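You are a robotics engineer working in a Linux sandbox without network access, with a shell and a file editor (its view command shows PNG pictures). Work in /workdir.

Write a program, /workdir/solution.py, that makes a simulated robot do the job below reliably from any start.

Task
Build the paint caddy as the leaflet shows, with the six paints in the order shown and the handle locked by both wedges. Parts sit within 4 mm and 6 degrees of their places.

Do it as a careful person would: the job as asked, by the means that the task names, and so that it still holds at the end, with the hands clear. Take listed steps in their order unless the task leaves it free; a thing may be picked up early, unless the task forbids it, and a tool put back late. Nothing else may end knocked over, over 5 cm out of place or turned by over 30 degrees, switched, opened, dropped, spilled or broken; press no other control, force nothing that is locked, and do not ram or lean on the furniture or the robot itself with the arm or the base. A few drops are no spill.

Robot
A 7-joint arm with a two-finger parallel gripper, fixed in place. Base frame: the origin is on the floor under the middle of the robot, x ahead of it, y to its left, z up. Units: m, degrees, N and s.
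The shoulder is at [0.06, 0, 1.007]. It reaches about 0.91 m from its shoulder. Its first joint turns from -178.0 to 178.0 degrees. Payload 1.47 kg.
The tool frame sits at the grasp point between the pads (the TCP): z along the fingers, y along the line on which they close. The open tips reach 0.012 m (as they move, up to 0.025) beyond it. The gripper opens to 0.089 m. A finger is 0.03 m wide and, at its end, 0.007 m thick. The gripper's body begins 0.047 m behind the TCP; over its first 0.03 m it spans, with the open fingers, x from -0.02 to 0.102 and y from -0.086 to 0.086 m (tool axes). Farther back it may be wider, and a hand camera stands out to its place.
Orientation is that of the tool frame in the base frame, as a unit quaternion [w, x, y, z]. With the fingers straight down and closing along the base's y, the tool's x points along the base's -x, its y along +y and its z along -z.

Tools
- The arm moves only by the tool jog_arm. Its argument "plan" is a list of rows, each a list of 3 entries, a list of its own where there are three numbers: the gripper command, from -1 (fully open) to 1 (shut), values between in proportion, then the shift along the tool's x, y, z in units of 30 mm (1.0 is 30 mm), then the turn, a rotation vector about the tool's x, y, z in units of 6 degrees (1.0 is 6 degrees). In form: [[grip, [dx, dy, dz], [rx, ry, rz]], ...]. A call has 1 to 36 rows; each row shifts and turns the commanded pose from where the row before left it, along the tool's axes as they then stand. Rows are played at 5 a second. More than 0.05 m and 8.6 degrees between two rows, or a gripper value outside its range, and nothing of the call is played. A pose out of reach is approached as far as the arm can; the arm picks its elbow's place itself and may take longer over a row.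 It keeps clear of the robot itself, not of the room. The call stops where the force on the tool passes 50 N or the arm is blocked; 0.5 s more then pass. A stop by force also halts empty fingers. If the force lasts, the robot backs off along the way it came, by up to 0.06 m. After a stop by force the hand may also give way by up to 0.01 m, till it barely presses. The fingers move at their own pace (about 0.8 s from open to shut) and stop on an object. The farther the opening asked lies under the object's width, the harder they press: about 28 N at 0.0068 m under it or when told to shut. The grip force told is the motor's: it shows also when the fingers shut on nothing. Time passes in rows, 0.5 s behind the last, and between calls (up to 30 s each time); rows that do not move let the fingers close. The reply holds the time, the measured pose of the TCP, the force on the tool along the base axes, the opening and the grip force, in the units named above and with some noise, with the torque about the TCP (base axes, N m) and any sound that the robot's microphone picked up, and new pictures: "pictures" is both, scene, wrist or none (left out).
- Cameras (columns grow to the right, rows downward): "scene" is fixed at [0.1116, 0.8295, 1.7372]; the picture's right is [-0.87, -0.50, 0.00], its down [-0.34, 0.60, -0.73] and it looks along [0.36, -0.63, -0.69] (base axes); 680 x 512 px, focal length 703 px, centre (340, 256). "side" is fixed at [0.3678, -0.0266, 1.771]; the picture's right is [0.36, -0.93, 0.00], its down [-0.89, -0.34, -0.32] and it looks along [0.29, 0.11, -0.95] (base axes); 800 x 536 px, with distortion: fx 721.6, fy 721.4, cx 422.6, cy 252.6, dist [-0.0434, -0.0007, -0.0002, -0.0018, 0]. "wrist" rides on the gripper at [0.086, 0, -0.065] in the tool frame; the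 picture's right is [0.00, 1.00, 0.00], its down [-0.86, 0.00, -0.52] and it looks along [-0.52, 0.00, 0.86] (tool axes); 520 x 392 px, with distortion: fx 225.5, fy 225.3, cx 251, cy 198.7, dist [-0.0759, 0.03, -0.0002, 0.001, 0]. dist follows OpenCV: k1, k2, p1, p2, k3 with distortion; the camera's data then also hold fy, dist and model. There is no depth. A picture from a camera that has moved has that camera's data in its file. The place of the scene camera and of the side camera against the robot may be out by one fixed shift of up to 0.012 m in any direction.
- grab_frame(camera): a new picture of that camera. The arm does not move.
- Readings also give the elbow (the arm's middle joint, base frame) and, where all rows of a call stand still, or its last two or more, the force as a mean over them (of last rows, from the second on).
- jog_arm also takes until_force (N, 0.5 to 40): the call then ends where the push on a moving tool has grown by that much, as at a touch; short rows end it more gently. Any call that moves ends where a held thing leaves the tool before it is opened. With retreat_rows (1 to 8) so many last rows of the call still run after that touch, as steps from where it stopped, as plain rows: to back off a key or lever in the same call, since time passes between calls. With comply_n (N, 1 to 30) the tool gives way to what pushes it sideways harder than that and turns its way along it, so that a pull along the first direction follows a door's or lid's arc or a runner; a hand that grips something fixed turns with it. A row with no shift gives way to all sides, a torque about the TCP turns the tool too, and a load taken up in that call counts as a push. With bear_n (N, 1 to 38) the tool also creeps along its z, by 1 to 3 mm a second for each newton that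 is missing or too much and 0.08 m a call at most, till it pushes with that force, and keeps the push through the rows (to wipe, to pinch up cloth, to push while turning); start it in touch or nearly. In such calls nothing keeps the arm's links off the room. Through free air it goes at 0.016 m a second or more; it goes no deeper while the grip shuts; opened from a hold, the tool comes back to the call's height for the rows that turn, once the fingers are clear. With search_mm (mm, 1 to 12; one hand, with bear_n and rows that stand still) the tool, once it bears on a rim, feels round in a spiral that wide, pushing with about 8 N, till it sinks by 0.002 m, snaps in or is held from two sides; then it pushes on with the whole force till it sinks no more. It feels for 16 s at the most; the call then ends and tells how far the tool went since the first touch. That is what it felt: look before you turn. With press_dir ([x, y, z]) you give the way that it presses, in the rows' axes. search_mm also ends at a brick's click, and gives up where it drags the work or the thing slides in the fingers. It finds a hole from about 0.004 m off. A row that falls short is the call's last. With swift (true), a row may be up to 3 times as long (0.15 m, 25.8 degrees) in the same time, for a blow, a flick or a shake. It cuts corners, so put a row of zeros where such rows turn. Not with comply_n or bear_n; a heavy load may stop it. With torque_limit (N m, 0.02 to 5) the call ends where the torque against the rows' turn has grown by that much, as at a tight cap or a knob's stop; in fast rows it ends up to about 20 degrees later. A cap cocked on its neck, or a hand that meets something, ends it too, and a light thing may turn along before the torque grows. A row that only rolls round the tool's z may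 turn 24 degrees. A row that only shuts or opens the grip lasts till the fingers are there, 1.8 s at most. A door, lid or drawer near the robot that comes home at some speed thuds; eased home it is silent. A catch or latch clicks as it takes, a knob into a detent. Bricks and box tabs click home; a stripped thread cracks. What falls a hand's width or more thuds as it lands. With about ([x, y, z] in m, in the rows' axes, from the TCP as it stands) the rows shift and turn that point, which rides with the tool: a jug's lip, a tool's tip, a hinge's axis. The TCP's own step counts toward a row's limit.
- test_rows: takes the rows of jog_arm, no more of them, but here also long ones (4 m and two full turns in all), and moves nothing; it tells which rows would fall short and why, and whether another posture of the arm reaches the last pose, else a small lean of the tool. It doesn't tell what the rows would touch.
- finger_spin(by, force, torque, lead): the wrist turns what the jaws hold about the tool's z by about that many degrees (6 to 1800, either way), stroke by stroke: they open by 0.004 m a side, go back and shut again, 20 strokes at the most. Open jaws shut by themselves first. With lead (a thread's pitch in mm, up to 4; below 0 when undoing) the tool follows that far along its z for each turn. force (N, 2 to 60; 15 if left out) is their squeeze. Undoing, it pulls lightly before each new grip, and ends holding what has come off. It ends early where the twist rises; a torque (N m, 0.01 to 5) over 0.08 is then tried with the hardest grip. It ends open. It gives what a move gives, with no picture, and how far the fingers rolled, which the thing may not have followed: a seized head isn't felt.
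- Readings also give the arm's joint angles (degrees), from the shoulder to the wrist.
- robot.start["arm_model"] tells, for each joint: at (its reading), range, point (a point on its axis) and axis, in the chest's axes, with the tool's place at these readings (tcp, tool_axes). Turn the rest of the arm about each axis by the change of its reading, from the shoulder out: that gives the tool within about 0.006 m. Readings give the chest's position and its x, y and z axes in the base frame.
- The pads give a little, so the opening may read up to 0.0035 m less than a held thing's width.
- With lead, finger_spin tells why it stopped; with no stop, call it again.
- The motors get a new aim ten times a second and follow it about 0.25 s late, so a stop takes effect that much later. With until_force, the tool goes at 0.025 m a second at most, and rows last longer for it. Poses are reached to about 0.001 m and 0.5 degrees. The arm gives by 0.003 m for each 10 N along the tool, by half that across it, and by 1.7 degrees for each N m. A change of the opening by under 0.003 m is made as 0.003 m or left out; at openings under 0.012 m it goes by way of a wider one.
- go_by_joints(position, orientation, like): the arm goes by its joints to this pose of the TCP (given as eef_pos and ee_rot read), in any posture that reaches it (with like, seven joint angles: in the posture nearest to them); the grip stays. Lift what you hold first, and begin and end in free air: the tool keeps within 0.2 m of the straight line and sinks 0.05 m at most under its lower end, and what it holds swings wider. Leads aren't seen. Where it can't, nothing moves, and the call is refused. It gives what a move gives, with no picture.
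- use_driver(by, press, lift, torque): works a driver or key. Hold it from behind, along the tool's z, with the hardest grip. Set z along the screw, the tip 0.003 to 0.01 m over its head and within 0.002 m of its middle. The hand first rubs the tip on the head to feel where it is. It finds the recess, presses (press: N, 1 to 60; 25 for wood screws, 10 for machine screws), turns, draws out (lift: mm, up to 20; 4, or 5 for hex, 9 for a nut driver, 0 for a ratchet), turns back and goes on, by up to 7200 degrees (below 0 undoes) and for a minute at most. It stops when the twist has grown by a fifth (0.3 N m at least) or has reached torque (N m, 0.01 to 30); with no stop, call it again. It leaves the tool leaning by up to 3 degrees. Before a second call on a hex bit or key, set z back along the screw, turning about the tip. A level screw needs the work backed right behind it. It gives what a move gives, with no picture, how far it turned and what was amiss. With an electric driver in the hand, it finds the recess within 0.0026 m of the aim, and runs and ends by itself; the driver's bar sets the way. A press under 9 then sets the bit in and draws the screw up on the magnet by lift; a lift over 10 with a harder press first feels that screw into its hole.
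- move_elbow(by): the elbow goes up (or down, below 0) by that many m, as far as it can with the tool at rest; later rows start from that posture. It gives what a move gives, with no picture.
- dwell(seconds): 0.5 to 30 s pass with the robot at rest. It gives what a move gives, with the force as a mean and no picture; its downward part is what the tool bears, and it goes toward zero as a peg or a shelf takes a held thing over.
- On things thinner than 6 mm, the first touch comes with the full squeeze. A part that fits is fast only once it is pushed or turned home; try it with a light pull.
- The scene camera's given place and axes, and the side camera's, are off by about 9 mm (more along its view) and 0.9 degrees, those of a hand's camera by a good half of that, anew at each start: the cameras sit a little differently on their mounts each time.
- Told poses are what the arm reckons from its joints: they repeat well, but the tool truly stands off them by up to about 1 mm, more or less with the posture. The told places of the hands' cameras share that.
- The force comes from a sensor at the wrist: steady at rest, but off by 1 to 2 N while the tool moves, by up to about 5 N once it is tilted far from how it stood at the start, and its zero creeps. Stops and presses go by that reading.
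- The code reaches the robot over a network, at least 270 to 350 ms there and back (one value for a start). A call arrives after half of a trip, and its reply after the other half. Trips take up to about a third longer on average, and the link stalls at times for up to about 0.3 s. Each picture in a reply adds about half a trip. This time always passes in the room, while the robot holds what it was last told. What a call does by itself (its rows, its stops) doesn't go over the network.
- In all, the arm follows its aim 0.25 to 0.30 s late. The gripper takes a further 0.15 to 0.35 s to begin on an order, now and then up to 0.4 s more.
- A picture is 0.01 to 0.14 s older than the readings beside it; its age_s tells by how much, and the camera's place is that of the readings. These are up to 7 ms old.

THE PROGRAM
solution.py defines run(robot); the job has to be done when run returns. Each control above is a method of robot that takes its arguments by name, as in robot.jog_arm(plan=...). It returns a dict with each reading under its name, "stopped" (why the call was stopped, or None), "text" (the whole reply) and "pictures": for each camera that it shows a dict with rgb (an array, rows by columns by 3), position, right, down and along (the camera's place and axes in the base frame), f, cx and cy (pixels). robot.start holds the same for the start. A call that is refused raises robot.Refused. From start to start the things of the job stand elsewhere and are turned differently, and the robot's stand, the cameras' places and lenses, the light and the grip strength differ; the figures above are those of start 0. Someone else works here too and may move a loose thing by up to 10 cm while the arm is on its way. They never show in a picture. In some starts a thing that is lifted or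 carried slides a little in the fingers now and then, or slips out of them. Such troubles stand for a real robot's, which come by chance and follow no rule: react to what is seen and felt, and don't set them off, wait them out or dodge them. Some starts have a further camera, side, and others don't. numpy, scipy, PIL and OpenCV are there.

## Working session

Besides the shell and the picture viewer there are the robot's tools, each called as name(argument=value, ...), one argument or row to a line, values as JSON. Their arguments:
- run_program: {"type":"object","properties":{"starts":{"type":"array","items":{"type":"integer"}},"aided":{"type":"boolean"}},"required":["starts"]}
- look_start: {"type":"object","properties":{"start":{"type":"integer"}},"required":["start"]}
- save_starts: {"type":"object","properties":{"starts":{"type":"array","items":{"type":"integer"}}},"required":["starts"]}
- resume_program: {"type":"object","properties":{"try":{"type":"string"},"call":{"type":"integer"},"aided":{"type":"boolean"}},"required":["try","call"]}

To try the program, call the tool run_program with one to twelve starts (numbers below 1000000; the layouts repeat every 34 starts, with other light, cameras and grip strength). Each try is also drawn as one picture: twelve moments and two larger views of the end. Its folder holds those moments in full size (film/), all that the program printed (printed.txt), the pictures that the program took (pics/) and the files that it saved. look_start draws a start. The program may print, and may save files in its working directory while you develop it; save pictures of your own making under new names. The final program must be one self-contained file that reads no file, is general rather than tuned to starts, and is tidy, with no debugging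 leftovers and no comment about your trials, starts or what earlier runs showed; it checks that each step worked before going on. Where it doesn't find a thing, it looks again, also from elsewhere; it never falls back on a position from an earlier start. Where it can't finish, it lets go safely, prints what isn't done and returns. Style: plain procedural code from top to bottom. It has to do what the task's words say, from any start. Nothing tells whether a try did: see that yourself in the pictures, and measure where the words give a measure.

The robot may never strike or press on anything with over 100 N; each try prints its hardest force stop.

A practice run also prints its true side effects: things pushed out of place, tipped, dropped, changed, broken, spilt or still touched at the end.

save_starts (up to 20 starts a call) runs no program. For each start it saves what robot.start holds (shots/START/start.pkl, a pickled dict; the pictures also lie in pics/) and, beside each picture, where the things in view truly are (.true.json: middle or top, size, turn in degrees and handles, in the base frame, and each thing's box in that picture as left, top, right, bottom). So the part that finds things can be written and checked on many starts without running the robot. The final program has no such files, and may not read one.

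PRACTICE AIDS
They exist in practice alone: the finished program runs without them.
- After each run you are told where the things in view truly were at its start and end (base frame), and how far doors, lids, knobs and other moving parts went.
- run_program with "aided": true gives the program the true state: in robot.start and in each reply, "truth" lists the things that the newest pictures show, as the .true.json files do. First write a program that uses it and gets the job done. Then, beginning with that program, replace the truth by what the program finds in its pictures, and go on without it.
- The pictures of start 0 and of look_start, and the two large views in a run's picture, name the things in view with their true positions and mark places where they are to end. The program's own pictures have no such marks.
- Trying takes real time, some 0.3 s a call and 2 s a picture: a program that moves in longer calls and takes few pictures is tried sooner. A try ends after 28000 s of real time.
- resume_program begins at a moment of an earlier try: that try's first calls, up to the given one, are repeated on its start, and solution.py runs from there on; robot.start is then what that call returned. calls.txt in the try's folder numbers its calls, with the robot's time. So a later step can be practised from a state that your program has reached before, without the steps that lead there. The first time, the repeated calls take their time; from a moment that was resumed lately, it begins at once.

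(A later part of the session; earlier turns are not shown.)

```bash
cd /workdir && cat src/d_find.py
```

```text
# ---------------------------------------------------------------- finding a thing that lies anyhow

def clues(view, colour, cast):
    """Numbers for each pixel: nine whose quadratic form tells how well a direction in space fits
    the edge there, the edge's strength, whether the pixel has that colour, and a one."""
    image = cv2.GaussianBlur(view.image, (0, 0), 1.0)
    down, right = np.gradient(image, axis=(0, 1))
    v, u = np.indices(image.shape[:2])
    x, y = ((np.dstack([u, v]) - view.centre) / view.focal).transpose(2, 0, 1)[..., None]
    normal = np.stack([right, down, -right * x - down * y], axis=-1) @ camera(view)[:3, :3].T
    tensor = (normal.swapaxes(2, 3) @ normal).reshape(*u.shape, 9)
    strength = tensor[..., ::4].sum(axis=2, keepdims=True)
    edge = np.dstack([strength * np.eye(3).ravel() - 4 * tensor, strength]) / (strength + 60)
    return np.dstack([edge, tinted(view.image, colour, cast), np.ones(u.shape)]).astype(np.float32)


def evidence(thing, views, ticks):
    """The views' clues, averaged for each cell of a grid in the free space over the board."""
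    grid = np.stack(np.meshgrid(*ticks, indexing='ij'), axis=-1)
    points = grid.reshape(-1, 3)
    clear = points[:, 2] - relief()[cells_of(points)]
    free = np.flatnonzero((clear > 1.5) & (clear < max(np.ptp(thing.shape.skin) + 10, 125)))
    coarse = grid[::3, ::3, ::3]
    parent = tuple(np.array(np.unravel_index(free, grid.shape[:3])) // 3)
    places = apply(board.pose, points[free])
    total = np.zeros((len(points), 12), np.float32)
    # The wood of the parts is only a little yellower than that of the board.
    shade = colour_of(board, views) if thing.colour == 'wood' else None
    cast = 0 if shade is None else shade[0] - 36
    for view in views:
        seen = in_sight(view, apply(board.pose, coarse.reshape(-1, 3) + [0, 0, 7]))
        seen = seen.reshape(coarse.shape[:3])[parent]
        u, v = np.round(pixels(view, apply(inv(camera(view)), places[seen]))).astype(int).T
        height, width = view.image.shape[:2]
        total[free[seen]] += clues(view, thing.colour, cast)[v.clip(0, height - 1), u.clip(0, width - 1)]
    total /= np.maximum(total[:, 11:], 3)
    return points, total


def likely_poses(thing, views, x, y, count=12):
    """The poses near a place on the board that suit the evidence best, found by random search."""
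    random = np.random.default_rng(len(thing.views))
    ticks = [np.arange(x - 180, x + 180, 3), np.arange(y - 180, y + 180, 3), np.arange(-6, 200, 3)]
    sizes = [len(line) for line in ticks]
    points, field = evidence(thing, views, ticks)
    edges = edges_from(thing.shape, np.array([0, 200, 200]))
    edges = edges[random.permutation(len(edges))] - np.r_[thing.shape.middle, 0, 0, 0]
    face = random.permutation(thing.shape.face)[:12] - thing.shape.middle

    def field_at(turns, shifts, own):
        cells = np.round((own @ turns.swapaxes(1, 2) + shifts[:, None] - points[0]) / 3).astype(int)
        return field[np.ravel_multi_index(cells.transpose(2, 0, 1), sizes, mode='clip')]

    def score(turns, shifts, few):
        along = edges[:few, 3:] @ turns.swapaxes(1, 2)
        square = (along[..., :, None] * along[..., None, :]).reshape(len(turns), -1, 9)
        agreement = (field_at(turns, shifts, edges[:few, :3])[..., :9] * square).sum(axis=2)
        tint = field_at(turns, shifts, face)[..., 10].mean(axis=1)
        return (agreement.clip(0) ** 2).mean(axis=1) * (tint + (0.3 if thing.colour == 'wood' else 0.1))

    def frames(directions):
        side = np.cross(directions, random.normal(size=directions.shape))
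        side /= norm(side, axis=1, keepdims=True)
        return np.stack([directions, side, np.cross(directions, side)], axis=-1)

    # Each guess lays one of the shape's edges along an edge on which the views agree.
    strong = np.flatnonzero(field[:, 9] > 0.3)
    if not len(strong):
        return []
    values, vectors = np.linalg.eigh(field[strong, :9].reshape(-1, 3, 3).astype(float))
    weight = values[:, 2].clip(1e-3) ** 5 * (field[strong, 10] + 0.1)
    guesses = []
    for _ in range(8):
        cell = random.choice(len(strong), 10000, p=weight / weight.sum())
        edge = random.choice(edges, 10000)
        along = vectors[cell, :, 2] * random.choice([-1, 1], (10000, 1))
        turns = frames(along) @ frames(edge[:, 3:]).swapaxes(1, 2)
        shifts = points[strong[cell]] - (turns @ edge[:, :3, None])[..., 0]
        best = np.argsort(-score(turns, shifts, 40))[:60]
        guesses.append((turns[best], shifts[best]))
    turns, shifts = (np.concatenate(items) for items in zip(*guesses))
    scores, extent = score(turns, shifts, 100), np.ptp(thing.shape.skin, axis=0)
    for size in np.geomspace(12, 1, 150):
        spin = random.normal(size=shifts.shape) * size * 2 / (extent.sum() - extent)
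        step = random.normal(size=shifts.shape) * size * extent / extent.max()
        moved = (turns @ Rotation.from_rotvec(spin * random.random(shifts.shape) ** 2).as_matrix(),
                 shifts + (turns @ step[..., None])[..., 0] * random.random((len(turns), 1)) ** 2
                 + random.normal(size=shifts.shape) * 0.7)
        new = score(*moved, 100)
        better = new > scores
        turns[better], shifts[better], scores[better] = moved[0][better], moved[1][better], new[better]
    found = []
    for k in np.argsort(-scores):
        place = pose(*shifts[k])
        place[:3, :3] = turns[k]
        place = board.pose @ place @ pose(*-thing.shape.middle)
        if all(apart(other @ twin, place) > 14 for other in found for twin in thing.shape.twins):
            found.append(place)
        if len(found) == count:
            break
    return found


def spot(thing, views, x, y, least):
    """Looks in the views for a lost thing near a place on the board. Tells whether it is found."""
    last, heights, found = thing.pose, relief(), []
    guesses = likely_poses(thing, views, x, y)
    thing.lost = False
    for thing.pose in guesses:
        fit([thing], views, FALLEN, (4, 3, 3, 2, 1.5, 1.5))
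        if is_seen(thing, views, least) and headroom(heights, thing.pose, thing.shape.skin) < 6:
            shown = sum(len(visible_edges(view, thing)) for view in views)
            found.append((support(thing, views) * shown ** 0.3, thing.pose))
    thing.pose = max(found, key=lambda pair: pair[0])[1] if found else last
    thing.lost, thing.views = not found, views
    return bool(found)


def settle(thing):
    """Tells which way up a thing that was spotted lies, and whether it stands level."""
    twins = thing.shape.twins
    if thing.shape is PANEL and thing.colour == 'pink':
        probe, place, shown = thing.pose, thing.pose, -1
        thing.shape = HEART
        for thing.pose in (probe, probe @ twins[-1]):
            if support(thing, thing.views) > shown:
                place, shown = thing.pose, support(thing, thing.views)
        thing.shape, thing.pose, twins = PANEL, place, twins[:1]
    thing.pose = max((thing.pose @ twin for twin in twins), key=lambda place: place[2, 2] + place[2, 0] / 9)
    height = between(board.pose, thing.pose)[2]
    ground = height - headroom(relief(thing, 0), thing.pose, thing.shape.skin)
    rests = [0, thing.seat[2, 3], ground] if thing.rack is None else [0, thing.rack[2, 3], thing.seat[2, 3], ground]
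    rests = sorted((rest for rest in rests if abs(rest - height) < 2.5), key=lambda rest: abs(rest - height))
    thing.height = rests[0] if rests and slant(thing.pose[:3, 2]) < 3 else None
    if thing.height is not None:
        measure(thing, thing.views)


# ---------------------------------------------------------------- looking about

def overhead(tool):
    """The tool pose, at a height at which the whole hand clears everything."""
    lowest = apply(tool, hand_skin(round(arm.gap)))[:, 2].min()
    return within_reach(pose(z=board.pose[2, 3] + 228 - lowest) @ tool)


def rise():
    """Goes straight up until the hand clears everything, and rights it if it leans far."""
    if overhead(arm.aim)[2, 3] > arm.aim[2, 3] + 15:
        travel(within_reach(arm.aim @ pose(z=-35)), step=8)
        travel(overhead(arm.aim))
    if slant(-arm.aim[:3, 2]) > 40:
        travel(overhead(hand(*arm.aim[:3, 3], attitude(arm.aim)[2])))


def go_over(tool):
    """Goes to a pose high over the given one."""
    rise()
    if slant(-tool[:3, 2]) > 40:
        swing_to(overhead(hand(*tool[:3, 3], attitude(tool)[2])))
        travel(overhead(tool))
    else:
        swing_to(overhead(tool))


def look_from(x, y, side, lean, height=250):
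    """A view from over this place on the board, with the hand leaning toward the camera's side."""
    swing_to(within_reach(board.pose @ hand(x, y, height, side) @ pose(ry=lean)))
    return look()


def look_round(x, y):
    """Views of a place on the board from all sides and from above."""
    views = [look_from(min(x - 30, 60), y, 0, 28)]
    for side in (-135, -65, 0, 65, 135):
        out = 65 * np.exp(1j * np.radians(side))
        views.append(look_from(min(x + out.real, 90), y + out.imag, side, 5))
    return views


def is_seen(thing, views, least=0.55):
    return support(thing, views) > least and has_its_colour(thing, views)


def find(thing, views, least=0.55):
    """Looks in the views for a thing close to where it was. Tells whether it is found."""
    last = thing.pose
    if thing.height is None:
        fit([thing], thing.views + 2 * views, FALLEN)
        return is_seen(thing, views, 0.4)
    measure(thing, views)
    near, score = thing.pose, support(thing, views)
    turns = (0,) if thing.shape is PAINT else (-2, 0, 2)
    thing.pose = candidates(thing.shape, views, last, 8, turns, 0.7, lowest=5)[0][1]
    measure(thing, views)
    if support(thing, views) < score + 0.15:
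        thing.pose = near
    return is_seen(thing, views, least)


def follow_board(views):
    """If the board has been moved, finds it again and moves all that is on it along."""
    before = board.pose
    if support(board, views) < 0.3:
        board.pose = candidates(BOARD, views, before, 130, range(-40, 41, 2), 3, lowest=5)[0][1]
        fit([board], views, (20, 20, 0.1, 1e-3, 1e-3, 3), (10, 7, 5, 3))
    fit([board], views, (5, 5, 0.1, 1e-3, 1e-3, 1))
    if support(board, views) < 0.3:
        board.pose = before
    for thing in THINGS[1:]:
        if thing.pose is not None:
            thing.pose = board.pose @ inv(before) @ thing.pose


def search(thing):
    """Looks for a lost thing: first round where it was last, then all over the board."""
    rise()
    set_gap(88)
    x, y = between(board.pose, thing.pose @ pose(*thing.shape.middle))[:2]
    for x, y, least in ((x, y, 0.63), (x + 25, y - 25, 0.58), (-20, -280, 0.63), (-20, 0, 0.63),
                        (-20, 280, 0.63), (x - 25, y + 25, 0.45)):
        views = look_round(x, y)
        follow_board(views)
        refit(views)
        if spot(thing, views, x, y, least):
            settle(thing)
            return
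    raise Trouble('it is not to be seen')


def refit(views):
    """Measures the caddy afresh, as it can slide in its jig. The deck, once on, shows that best."""
    before = base.pose
    if deck.done:
        measure(deck, views)
        base.pose = deck.pose
        measure(base, views, (0.5, 0.5, 0.3, 1e-3, 1e-3, 0.15))
    else:
        measure(base, views)
    for thing in STEPS:
        if thing.done and thing is not deck:
            thing.pose = base.pose @ inv(before) @ thing.pose
    if handle.done:
        measure(handle, views, (0.5, 2, 0.4, 1e-3, 1e-3, 0.2))


def find_kit():
    """Finds the work board with its racks from high over the table. Gives the views."""
    travel(within_reach(pose(z=200 + arm.shoulder[2] - arm.aim[2, 3]) @ arm.aim))
    low = SimpleNamespace(edges=KIT.edges[KIT.edges[:, 2] < 65])
    for middle in (50, -250, 350):
        views = []
        for y in (middle - 110, middle + 110):
            swing_to(within_reach(hand(*arm.shoulder + [390, y, 200]) @ pose(ry=30)))
            views.append(look())
        score, guess = max((candidates(low, views, pose(620, middle, z), (260, 320),
                                       range(-20, 21, 2), 4)[0] for z in range(690, 811, 10)),
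                           key=lambda candidate: candidate[0])
        if score > 0.4:
            board.pose = guess
            return views
    raise Trouble('the work board is not to be seen')


def survey():
    """Finds all parts, and with them how the camera truly sits on the hand."""
    views = find_kit()
    lens_spread = (6, 6, 6, 0.6, 0.6, 0.6)
    board.shape = KIT
    for place in ((-40, 0, 0, 35, 300), (30, 0, 0, 0), (-20, 60, 90, 0), (-20, 170, 90, 35),
                  (-20, 220, 90, -20), (-20, -60, -90, 0), (-20, -170, -90, 35),
                  (-20, -220, -90, -20)):
        views.append(look_from(*place))
        fit([board], views, (20, 20, 20, 0.001, 0.001, 3), (10, 7, 5, 3), lens_spread)
    board.shape = BOARD
    for thing in RACKED:
        thing.pose = board.pose @ thing.rack
    fit([board] + RACKED, views, (3, 3, 1, 0.02, 0.02, 1), lens_spread=lens_spread)
    if not is_seen(base, views):
        raise Trouble('the base is not to be seen in its jig')
    bottles = []
    for _, guess in candidates(PAINT, views, board.pose, (260, 480), cell=1.5, count=8):
        bottle = part('bottle', PAINT, None)
        bottle.pose = guess
        fit([bottle], views)
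        if support(bottle, views) > 0.55:
            bottles.append((bottle.pose, colour_of(bottle, views)[0]))
    gaps = np.array([[hue_gap(hue, paint.colour) for _, hue in bottles] for paint in paints])
    for row, column in zip(*linear_sum_assignment(gaps)):
        if gaps[row, column] < 40:
            paints[row].pose = bottles[column][0]
    for thing in STEPS:
        if thing.pose is None:
            thing.pose, thing.lost = board.pose.copy(), True
        elif not is_seen(thing, views, 0.45):
            thing.lost = True
    for thing in STEPS:
        if thing.lost:
            search(thing)
```

```bash
cd /workdir && cat src/e_take.py
```

```text
# ---------------------------------------------------------------- grasps

def grasp(tool, width, opening, cost=0.0, slack=pose()):
    """tool: the hand's pose on the part. slack: how the part gives way as the fingers shut."""
    return SimpleNamespace(tool=tool, width=width, opening=opening, cost=cost, slack=slack)


def fits(heights, tool, way):
    """Whether the hand can stand there, open and shut, without touching the height map."""
    return can_pose(tool) and all(headroom(heights, tool, hand_skin(round(gap))) > 0.4
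                                  for gap in (way.opening, way.width))


def strikes(thing, tool):
    """How often the hand has been sent to about this pose in vain."""
    return sum(np.abs((tool - old)[:3] * [100, 100, 100, 1]).max() < 25 for old in thing.tried)


def way_in():
    """The base's frame, turned so that the handle comes in along y from the side nearer the robot."""
    return base.pose @ pose(rz=0 if board.pose[1, 3] > arm.shoulder[1] else 180)


def in_window(along, pitch=0.0, yaw=0.0):
    """The handle's pose with its axis through the first window and its middle so far beyond it."""
    return way_in() @ pose(0, -90.5, 157, rx=pitch, rz=-yaw) @ pose(0, along, -6)


def usual_grasp(thing, place):
    """The grasp with which a part that stands at this place is put in. It lets the hand and its
    camera pass the posts, and leans as far as the arm's reach needs."""
    if thing.shape is PANEL:
        return grasp(hand(0, 0 if thing.seat[0, 3] else -23, 44, 90), 6, 26)
    if thing.shape is PAINT:
        return grasp(hand(z=104, side=-90 * np.sign(thing.seat[1, 3])), 25.5, 46)
    for lean in range(25):
        if thing.shape is DECK:      # in two holes, across the corner
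            tool = about((0, 27, 3), ry=-lean) @ hand(0, 27, 15 + max(lean - 3, 0) * 0.6, 41)
            way, farthest = grasp(tool, 49, 66), pose(z=20) @ place
        elif thing.shape is HANDLE:  # behind the middle, so that it goes in until it balances
            tool = pose(0, -25 - lean / 3, 6, rx=-lean) @ hand(z=12 + lean / 4, side=-90)
            way, farthest = grasp(tool, 18, 36), pose(z=20) @ in_window(-135)
        else:                        # by the faces of the head
            tool = pose(z=39.5 + lean / 4, ry=-lean) @ hand(z=25)
            way, farthest = grasp(tool, 6, 24), base.pose @ thing.seat @ pose(z=55)
        if reaches(farthest @ tool):
            break
    return way


def equal_poses(thing, place):
    """The poses in which the part is as good as in this one. The hearts have to stay upright."""
    return [place @ twin for twin in thing.shape.twins if thing.colour != 'pink' or twin[2, 2] > 0]


def ready_pose(thing, place, heights):
    """Of the poses equal to this one, the best for the usual grasp; None if the hand cannot."""
    wanted = way_in() if thing is handle else base.pose
    for same in sorted(equal_poses(thing, place), key=lambda same: norm(between(wanted, same)[3:])):
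        way = usual_grasp(thing, same)
        if same[2, 2] > 0 and strikes(thing, same @ way.tool) < 3 and fits(heights, same @ way.tool, way):
            return same
    return None


def grasps_at(frame, width, depths, leans, opening=None):
    """Grasps across the frame's y from its z side, with the pads reaching `depth` past its origin."""
    ways = []
    for depth, lean, side in product(depths, leans, (0, 180)):
        angle = np.radians(lean)
        tips = frame @ pose(-11 * np.sin(2 * angle), 0, 15.5 * abs(np.sin(angle)) - depth, ry=lean)
        ways.append(grasp(tips @ hand(z=fingertip(width), side=side), width, opening or width + 16,
                          abs(frame[1, 3]) / 3 + abs(lean) / 5 + 100 / depth))
    return ways


def other_grasps(form):
    """The grasps by which a part can be picked up when it lies anyhow."""
    ways, sideways = [], pose(ry=90) @ pose(rz=90)
    if form is PANEL:
        for y in (0, 25, 50, 68):
            ways += grasps_at(pose(3, y, 25.1) @ sideways, 50, (3.5, 5, 9), (-20, 0, 20), 64)
            for way, tip in product(grasps_at(pose(0, y, 50.2, rz=90), 6, (10, 16, 22), range(-45, 46, 15)),
                                    range(-24, 25, 4)):
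                ways.append(grasp(way.tool, 6, 22 + 1.6 * abs(tip), way.cost + 4 * abs(tip),
                                  about((0, 0, 3), ry=tip)))
    elif form is DECK:
        for x, y, turn, width in ((0, 27, 41, 49), (0, 27, -41, 49), (23.5, 27, 0, 31.4),
                                  (0, 0, 90, 24.4), (0, 54, 90, 24.4)):    # in two holes
            ways += grasps_at(pose(x, y, 6, rz=turn), width, (5, 10), (-12, -6, 0, 6, 12), width + 15)
        for edge in ([pose(55, y, 3) @ sideways for y in (0, 27, 75)]
                     + [pose(x, y, 3, rx=-90) for x, y in ((0, 85.5), (39, 95))]):
            ways += grasps_at(edge, 6, (12, 20), range(-60, 61, 15))
    elif form is PAINT:
        ways += grasps_at(pose(z=100), 25.5, (10, 19), (0, 20, 40))
        for z, width in ((18, 34), (35, 34), (55, 34), (88, 25.5)):
            ways += grasps_at(pose(z=z, ry=90), width, (7, 13), (-60, -45, -30, 0, 30, 45), width + 13)
    elif form is HANDLE:
        for y in (0, 25, 50, 75):
            ways += grasps_at(pose(0, y, 12, rz=90), 18, (7, 10.5, 15), (-25, 0, 25))
            ways += grasps_at(pose(9, y, 6) @ sideways, 12, (10, 15), (-25, 0, 25))
    else:
        for turn in range(0, 151, 15):
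            ways += grasps_at(pose(z=42, ry=turn) @ pose(z=11), 6, (13, 17), (0,))
        ways += grasps_at(pose(0, 3, 42, rx=-90) @ pose(rz=90), 22, (3.5, 4.8, 9), range(-60, 61, 15))
    return [grasp(twin @ way.tool, way.width, way.opening, way.cost, twin @ way.slack @ inv(twin))
            for way in ways for twin in form.twins]


# ---------------------------------------------------------------- taking, carrying, putting down

# Sideways steps, in mm, for the tries at an opening.
TRIES = 0.7 * np.array([(0, 0), (0, 0), (1, 0), (-1, 0), (0, 1), (0, -1), (1, 1), (-1, -1),
                        (1, -1), (-1, 1), (2, 0), (-2, 0), (0, 2), (0, -2)])


def take(thing, way):
    """Brings the hand round a thing, checking by eye twice, and shuts it."""
    def tool(back=0):
        return within_reach(thing.pose @ way.slack @ way.tool @ pose(z=-back))

    thing.tried.append(tool())
    go_over(tool(70))
    set_gap(way.opening)
    travel(tool(70))
    thing.lost = not find(thing, [look()])
    if thing.lost:
        raise Trouble('it is not where it was')
    travel(tool(40))
    thing.lost = not (move(tool(), step=3, until_force=4) and find(thing, [look()], 0.38))
    if thing.lost:
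        raise Trouble('the hand does not get round it')
    travel(tool())
    off = between(arm.aim, arm.tool) * [1, 0, 1, 0, 1, 0]
    set_gap(0)
    if abs(arm.gap - way.width) > 3:
        set_gap(way.opening)
        thing.lost = True
        raise Trouble('the fingers have missed it')
    thing.hold = inv(arm.aim @ pose(*off)) @ thing.pose @ way.slack
    arm.held, arm.width, arm.first_hold, thing.tried = thing, arm.gap, thing.hold, []


def let_go(thing, room):
    """Opens the fingers by `room`."""
    leave(thing)
    set_gap(arm.width + room)


def carry(thing, *places, pivot=None, step=10.0, force=7):
    """Moves the held thing through these poses, tipped where the reach needs that, until it meets
    that force. Tells whether it got through."""
    goals = [within_reach(place @ inv(thing.hold), place[:3, 3] if pivot is None else pivot)
             for place in places]
    return move(*goals, step=step, until_force=force)


def lift(thing, height):
    """Draws the held thing straight up."""
    carry(thing, pose(z=height) @ held_at(thing), step=4, force=15)


def carry_low(thing, goal):
    """Takes the held thing to over the goal."""
    places = low_way(thing, goal, 26 if thing.shape is PAINT else 19)
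    if not carry(thing, *places):
        lift(thing, 12)
        check_hold(thing, look())
        raise Trouble('it met something on its way')


def check_hold(thing, view):
    """Measures how the thing sits in the fingers. Gives how far it has slid and turned in them."""
    down = -view.tool[2, :3] * [1, 0, 1]
    fit([thing], [view], HELD)
    best, score = thing.hold, support(thing, [view]) + 0.1
    turns = (0,) if thing.shape is WEDGE else (0, 3, -3, 8, -8, 15, -15, 24, -24)
    for turn, slide in product(turns, range(0, 25, 3)):
        doubt = abs(turn) / 200 + (0 if turn == 0 else 0.2 if thing.shape is PAINT else 0.06)
        if score + doubt < 0.95:
            thing.hold = pose(*slide * down) @ about(PADS[:3, 3], ry=turn) @ arm.first_hold
            fit([thing], [view], TURNED if turn else SLID)
            rating = support(thing, [view]) - doubt
            if rating > max(score, 0.5):
                best, score = thing.hold, rating
    thing.hold = best
    if is_long(thing) and norm((best - arm.first_hold)[:3, 3]) > 3:
        find_ends(thing, [view])
    change = between(PADS, thing.hold @ inv(arm.first_hold) @ PADS)
    return norm(change[:3]), norm(change[3:])


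def insist_on_hold(thing, view):
    """Measures the hold. A panel is seen edge on, so after a long slide that is not sure enough."""
    slid, turned = check_hold(thing, view)
    if turned > 5 or (slid > 8 and is_long(thing)):
        raise Trouble('it has moved in the fingers')


def lower_into(thing, seat, mouth, inside):
    """Lowers the thing into the opening whose rim it meets `mouth` mm over its seat, until it is
    only `inside` mm over it. seat gives that pose from a view. Gives the seat and where the rim is."""
    for dx, dy in TRIES if thing.shape is PANEL else -TRIES[:, ::-1] * np.sign(thing.seat[1, 3] + 1):
        view = look()
        insist_on_hold(thing, view)
        place = seat(view)
        line = place @ pose(dx, dy)
        rim = apply(line, [0, 0, mouth])
        over = line @ pose(z=max(between(line, held_at(thing))[2], mouth + 4))
        if carry(thing, over, line @ pose(z=mouth + 3), pivot=rim, step=2, force=3):
            carry(thing, line @ pose(z=inside), pivot=rim, step=1, force=3)
        height = between(line, held_at(thing))[2]
        if height < inside + 3:
            return place, rim
        lift(thing, max(mouth + 8 - height, 6))
        if height > mouth + 9:
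            break
    raise Trouble('it does not go in')


def press_home(thing, place, pivot, force):
    """Lowers the thing until it bears."""
    for _ in range(3):
        if carry(thing, place @ pose(z=4), pivot=pivot, step=3, force=force + 4):
            carry(thing, place @ pose(z=-8), pivot=pivot, step=1, force=force)
        if between(place, held_at(thing))[2] < 9:
            return
    raise Trouble('it does not go home')


def bare_places(thing, *turns):
    """Poses near the thing in which it would rest, turned like this, on a bare part of the board."""
    heights, skin, places = relief(thing, 6), thing.shape.skin[::7], []
    here = between(board.pose, thing.pose if thing.hold is None else held_at(thing))
    for turn, x, y in product(turns, range(-120, 100, 15), range(-336, 337, 14)):
        place = pose(x, y, -apply(turn, thing.shape.skin[::2])[:, 2].min()) @ turn
        if (np.abs(apply(place, skin)[:, :2]) < (135, 365)).all():
            if headroom(heights, board.pose @ place, skin) > -0.5:
                places.append((np.hypot(x - here[0], y - here[1]) + x / 2, board.pose @ place))
    return [place for _, place in sorted(places, key=lambda pair: pair[0])]


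def resting_places(thing):
    """Lists of poses to put a thing down in: first those from which it can be put in as usual,
    then those from which it can be taken in a better way."""
    heights = relief(thing, 3)
    if thing.shape is PANEL or thing.shape is PAINT:
        places = (place for place in bare_places(thing, pose())
                  if ready_pose(thing, place, heights) is not None)
        yield list(islice(places, 0, 16, 2))
    else:
        yield [board.pose @ thing.rack]
    if thing.shape is PANEL:    # flat on the end walls, where the fingers get round its top edge
        yield [base.pose @ pose(-26, 0, 63, ry=-90)]
        yield [deck.pose @ pose(z=9, rz=turn) @ pose(ry=-90) for turn in (0, 180)]    # more room
    if thing.shape is PANEL or thing is handle:    # so slanted that it falls flat
        yield bare_places(thing, *(pose(ry=angle) for angle in (-50, -35, 35, 50)))[:60:3]
    elif thing is deck:    # slanted over its rails, onto which it falls flat
        places = [board.pose @ thing.rack @ about((55 * x, 95 * y, 0), rx=-angle * y, ry=angle * x)
                  for angle in (15, 25, 35, 50) for x, y in ((1, 0), (-1, 0), (0, 1), (0, -1))]
        yield [pose(z=-headroom(relief(thing, 0), place, DECK.skin)) @ place for place in places]
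    else:
        yield bare_places(thing, *(pose(rz=turn) @ pose(rx=90) for turn in (0, 90, 180, 270)))[:24:3]


def plan_putting(thing, ways):
    """The best of these grasps, each with the tool's pose at the start, and a place to go with it."""
    for places in resting_places(thing):
        options = []
        for (way, start), place in product(ways, places):
            for same in equal_poses(thing, place):
                end = same @ way.tool
                if end[2, 2] < -0.1 and strikes(thing, end) < 2:
                    turned = slant(start[:3, :3].T @ end[:3, 2]) + slant([0, 0, start[:3, 0] @ end[:3, 0]])
                    cost = (slant(-start[:3, 2]) ** 2 + slant(-end[:3, 2]) ** 2) / 100 + turned / 15
                    cost += way.cost + 50 * strikes(thing, end) + norm(end[:3, 3] - start[:3, 3]) / 15
                    options.append((cost, way, same))
        options.sort(key=lambda option: option[0])
        for heights in (relief(thing, 4), relief(thing, 1)):
            for _, way, place in options[:6000]:
                if fits(heights, place @ way.tool, way):
                    return way, place
    raise Trouble('there is no way to stand it up')


def put_at(thing, place):
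    """Puts the held thing down there. Unless it then stands level, it has to be looked for."""
    def stand(view):
        follow_board([view])
        return min(equal_poses(thing, board.pose @ thing.rack), key=lambda same: apart(same, place))

    level_there = slant(place[:3, 2]) < 3 or slant(place[:3, 2]) > 177
    thing.tried.append(place @ inv(thing.hold))
    carry_low(thing, pose(z=12) @ place)
    if thing.shape is WEDGE and level_there:
        place = lower_into(thing, stand, 24, 11)[0]
    carry(thing, pose(z=-12) @ place, step=1.2, force=3)
    let_go(thing, 14)
    thing.pose = max(equal_poses(thing, place), key=lambda same: same[2, 2])
    thing.height, thing.lost = between(board.pose, thing.pose)[2], not level_there
    travel(within_reach(arm.aim @ pose(z=-35)), step=4)


def put_down(thing):
    """Finds a place for the held thing and puts it there."""
    way = grasp(inv(thing.hold), arm.width, arm.width + 14)
    put_at(thing, plan_putting(thing, [(way, arm.aim)])[1])


def stand_up(thing):
    """Takes a thing by any grasp that the hand has room for, and puts it down in a better pose."""
    tight, roomy, with_it, ways = relief(thing, 1), relief(thing, 4), relief(), []
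    for way in other_grasps(thing.shape):
        tool = thing.pose @ way.slack @ way.tool
        if (tool[2, 2] < -0.1 and strikes(thing, tool) < 2 and fits(tight, tool, way)
                and fits(with_it, tool @ pose(z=-45), way)):
            way.cost += 50 * strikes(thing, tool) + (0 if fits(roomy, tool, way) else 25)
            ways.append((way, tool))
    thing.lost = True    # without a plan, it has to be looked at again
    way, place = plan_putting(thing, sorted(ways, key=lambda pair: pair[0].cost)[:150])
    thing.lost = False
    take(thing, way)
    move(within_reach(pose(z=5) @ arm.aim @ pose(z=-10)), step=2, until_force=10)
    put_at(thing, place)
```

```bash
cd /workdir && cat src/f_build.py
```

```text
# ---------------------------------------------------------------- putting the parts in

def seat_of(thing):
    """Where the part belongs: a paint under its hole, a wedge in its slot."""
    if thing.shape is PAINT:
        return standing(deck.pose @ thing.seat, thing.seat[2, 3])
    if thing.shape is WEDGE:
        x, y = between(base.pose, handle.pose @ pose(y=thing.seat[1, 3]))[:2]
        return base.pose @ pose(x, np.sign(y) * max(abs(y), (abs(y) + 98.7) / 2), thing.seat[2, 3])
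    return base.pose @ thing.seat


def watch_caddy(view):
    """Measures the caddy in this view, and the board too if the caddy is not where it was."""
    if arm.held is not deck:    # which hides it
        refit([view])
    if max(support(thing, [view]) for thing in (board, deck if deck.done else base)) < 0.3:
        follow_board([view])
        refit([view])
        raise Trouble('the caddy is not where it was')
    if handle.done and not is_seated(handle):
        handle.done = False
        raise Trouble('the handle has slid in its windows')


def is_seated(thing):
    """Whether the part sits in its place. If so, its frame is made to agree with the seat's."""
    seat = base.pose @ thing.seat
    place = min(equal_poses(thing, thing.pose), key=lambda same: apart(seat, same))
    off = between(seat, place)
    if norm(off[:3]) > 3.5 or norm(off[3:5 if thing.shape is PAINT else 6]) > 5:
        return False
    if thing is handle and abs(off[1]) > 1.7:    # a post would cover a slot
        return False
    thing.pose, thing.height = place, thing.seat[2, 3]
    return True


def confirm(thing, aside=0.0):
    """Backs off from the part just let go and looks whether it sits in its place."""
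    travel(within_reach(arm.aim @ pose(z=-35)), step=6)
    travel(within_reach(pose(z=35) @ arm.aim @ pose(x=aside)))
    view = look()
    if thing is not deck:    # which hides the base
        refit([view])
    thing.pose = standing(thing.pose, thing.seat[2, 3])
    fit([thing], [view], (3, 0.5 if is_long(thing) else 3, 3, 1, 1, 2))
    sunk = abs(between(base.pose @ thing.seat, thing.pose)[2]) < 3.5
    thing.lost = not (is_seen(thing, [view], 0.5) and sunk and slant(thing.pose[:3, 2]) < 4)
    thing.height = thing.seat[2, 3]
    if not thing.lost:
        measure(thing, [view])


def put_in(thing):
    """Takes a side, the divider, the deck, a paint or a wedge and lowers it into its place."""
    def seat(view):
        watch_caddy(view)
        return seat_of(thing)

    # The rim's height over the seat, a height at which the part is surely in, and the last push.
    mouth, inside, force = ((51, 42, 4) if thing.shape is PANEL else (114, 100, 4) if thing is deck
                            else (57, 47, 4) if thing.shape is PAINT else (36, 15, 8))
    take(thing, usual_grasp(thing, thing.pose))
    # The divider and the back side pass between the posts turned, which leaves room at their ends.
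    turn = pose(rz=30 if thing.shape is PANEL and thing.seat[0, 3] >= 0 else 0)
    carry_low(thing, seat_of(thing) @ pose(z=mouth + 17) @ turn)
    view = look()
    insist_on_hold(thing, view)
    place = seat(view)
    turned, straight = (place @ pose(z=mouth + 13) @ angle for angle in (turn, pose()))
    if not carry(thing, turned, straight, step=6, force=3):
        carry(thing, turned, step=6, force=15)
        raise Trouble('it met something over its place')
    place, rim = lower_into(thing, seat, mouth, inside)
    press_home(thing, place, (rim + place[:3, 3]) / 2 if thing.shape is PANEL else rim, force)
    let_go(thing, 15 if thing is deck else 10)
    confirm(thing)


def depth_in_window(place):
    """How far the middle of a handle in this pose is past the first window; None if it is not in."""
    x, y, z = apply(inv(place), apply(in_window(0), HANDLE.middle)) - HANDLE.middle
    if np.hypot(x, z) > 5 or abs(y) > 112:
        return None
    return -y * np.sign(place[:3, 1] @ way_in()[:3, 1])


def sight_handle():
    """Measures the held handle and the caddy. Tells whether the handle still sits well in the hand."""
    view = look()
    slid, turned = check_hold(handle, view)
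    watch_caddy(view)
    return slid < 7 and turned < 4


def slide_handle(*places):
    """Pushes the handle along in the windows, with a fresh look each time that it rubs."""
    for place in places:
        for _ in range(4):
            if carry(handle, place(), step=2, force=3):
                break
            sight_handle()
        else:
            raise Trouble('it jams in the windows')


def enter_first_window():
    """Brings the handle to the first window from outside, and its end into it."""
    carry_low(handle, in_window(-140))
    for dx, dz in TRIES[:, ::-1] * 1.2:
        if not sight_handle():
            raise Trouble('it has slid in the fingers')
        carry(handle, in_window(-126), step=4)
        sight_handle()
        shift = pose(dx, 0, dz)
        carry(handle, in_window(-122) @ shift, step=2)
        if carry(handle, in_window(-113) @ shift, step=1, force=3):
            return shift
        carry(handle, in_window(-126), step=4, force=15)
    raise Trouble('it does not go into the first window')


def enter_second_window():
    """Slides the handle on until its end is in the second window. Gives its pitch and yaw."""
    for dx, dz in TRIES[:, ::-1] * 1.2:
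        carry(handle, in_window(55), step=3, force=4)
        sight_handle()
        aim = np.degrees(np.array([dz, dx]) / 176)
        carry(handle, in_window(59, *aim), step=2)
        if carry(handle, in_window(68, *aim), step=1, force=3):
            return aim
    raise Trouble('it does not go into the second window')


def rest_handle(along):
    """Lets the handle go where it lies on the sills."""
    sight_handle()
    carry(handle, in_window(along) @ pose(z=-0.7), step=1.5)
    let_go(handle, 14)
    handle.height = handle.seat[2, 3]


def put_handle_in():
    """Pushes the handle into the first window until it balances, then takes it again inside."""
    along, shift = depth_in_window(handle.pose), pose()
    handle.pose = min(equal_poses(handle, handle.pose), key=lambda same: apart(in_window(0), same)
                      ) if along is not None else handle.pose
    if along is None or along < -10:
        take(handle, usual_grasp(handle, handle.pose))
        if along is None:
            along, shift = -113, pose(*enter_first_window()[:3, 3] / 2)
        slide_handle(*(lambda depth=depth: in_window(depth) @ shift
                       for depth in range(-100, 1, 25) if depth > along))
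        rest_handle(0)
        along = 0
    ahead = 25 - along if along < 70 else 0
    take(handle, grasp(hand(0, ahead, 19, -90), 18, 36))
    aim = enter_second_window() if along < 70 else (0, 0)
    slide_handle(lambda: in_window(88, *aim))
    rest_handle(90.5)
    confirm(handle, ahead + 15)    # from where an end shows


# ---------------------------------------------------------------- the job

def free_the_hand():
    """Puts the held thing down where it is safe."""
    thing = arm.held
    along = depth_in_window(held_at(thing)) if thing is handle else None
    if along is not None and along > -10:
        rest_handle(along if along > 70 else 0)
        return
    if along is not None:
        carry(handle, in_window(-140), step=4, force=15)
    put_down(thing)


def next_step(thing):
    """Does what the part needs next, as things now stand."""
    if arm.held:
        free_the_hand()
    elif thing.lost:
        search(thing)
    elif is_seated(thing):
        thing.done = True
    elif thing is handle and depth_in_window(thing.pose) is not None:
        put_handle_in()
    else:
        place = None if thing.height is None else ready_pose(thing, thing.pose, relief(thing))
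        if place is None:
            stand_up(thing)
        else:
            thing.pose = place
            put_handle_in() if thing is handle else put_in(thing)


def inspect():
    """Looks at the finished caddy from three sides. What has left its place is no longer done."""
    rise()
    views = [look_from(15, y, side, 20, 260) for y, side in ((-20, 90), (20, -90), (0, 0))]
    refit(views)
    for thing in STEPS:
        if sum(len(visible_edges(view, thing)) for view in views) > 60:
            fit([thing], views, (1, 1, 1, 0.5, 0.5, 1))
            thing.done = support(thing, views) > 0.4 and is_seated(thing)
            thing.lost = not thing.done


def build():
    """Works through the leaflet until all parts sit in their places, or one fails too often."""
    troubles = []
    for _ in range(150):
        thing = next((thing for thing in STEPS if not thing.done), None)
        try:
            if thing:
                next_step(thing)
                continue
            inspect()
            if all(thing.done for thing in STEPS):
                return
        except Trouble as trouble:
            troubles.append(thing.name if thing else 'last look')
            print(f'{troubles[-1]}: {trouble}')
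            if troubles.count(troubles[-1]) >= 8:
                return


def withdraw():
    """Puts down what is still held and takes the hand clear."""
    if arm.held:
        try:
            free_the_hand()
        except Trouble:
            if arm.held:
                move(pose(z=-250) @ arm.aim, step=3, until_force=3)
                let_go(arm.held, 14)
    if board.pose is not None:
        rise()


def begin(robot):
    arm.robot = robot
    arm.shoulder = 1000 * np.add(robot.start['chest position'], robot.start['arm_model']['point'][1])
    note(robot.start)
    arm.aim = arm.tool


def run(robot):
    begin(robot)
    for stage in (lambda: (survey(), build()), withdraw):
        try:
            stage()
        except (Trouble, robot.Refused) as trouble:
            print('Stopped:', trouble)
    left = [thing.name for thing in STEPS if not thing.done]
    print('Not done: ' + ', '.join(left) if left else 'The caddy is built.')
```

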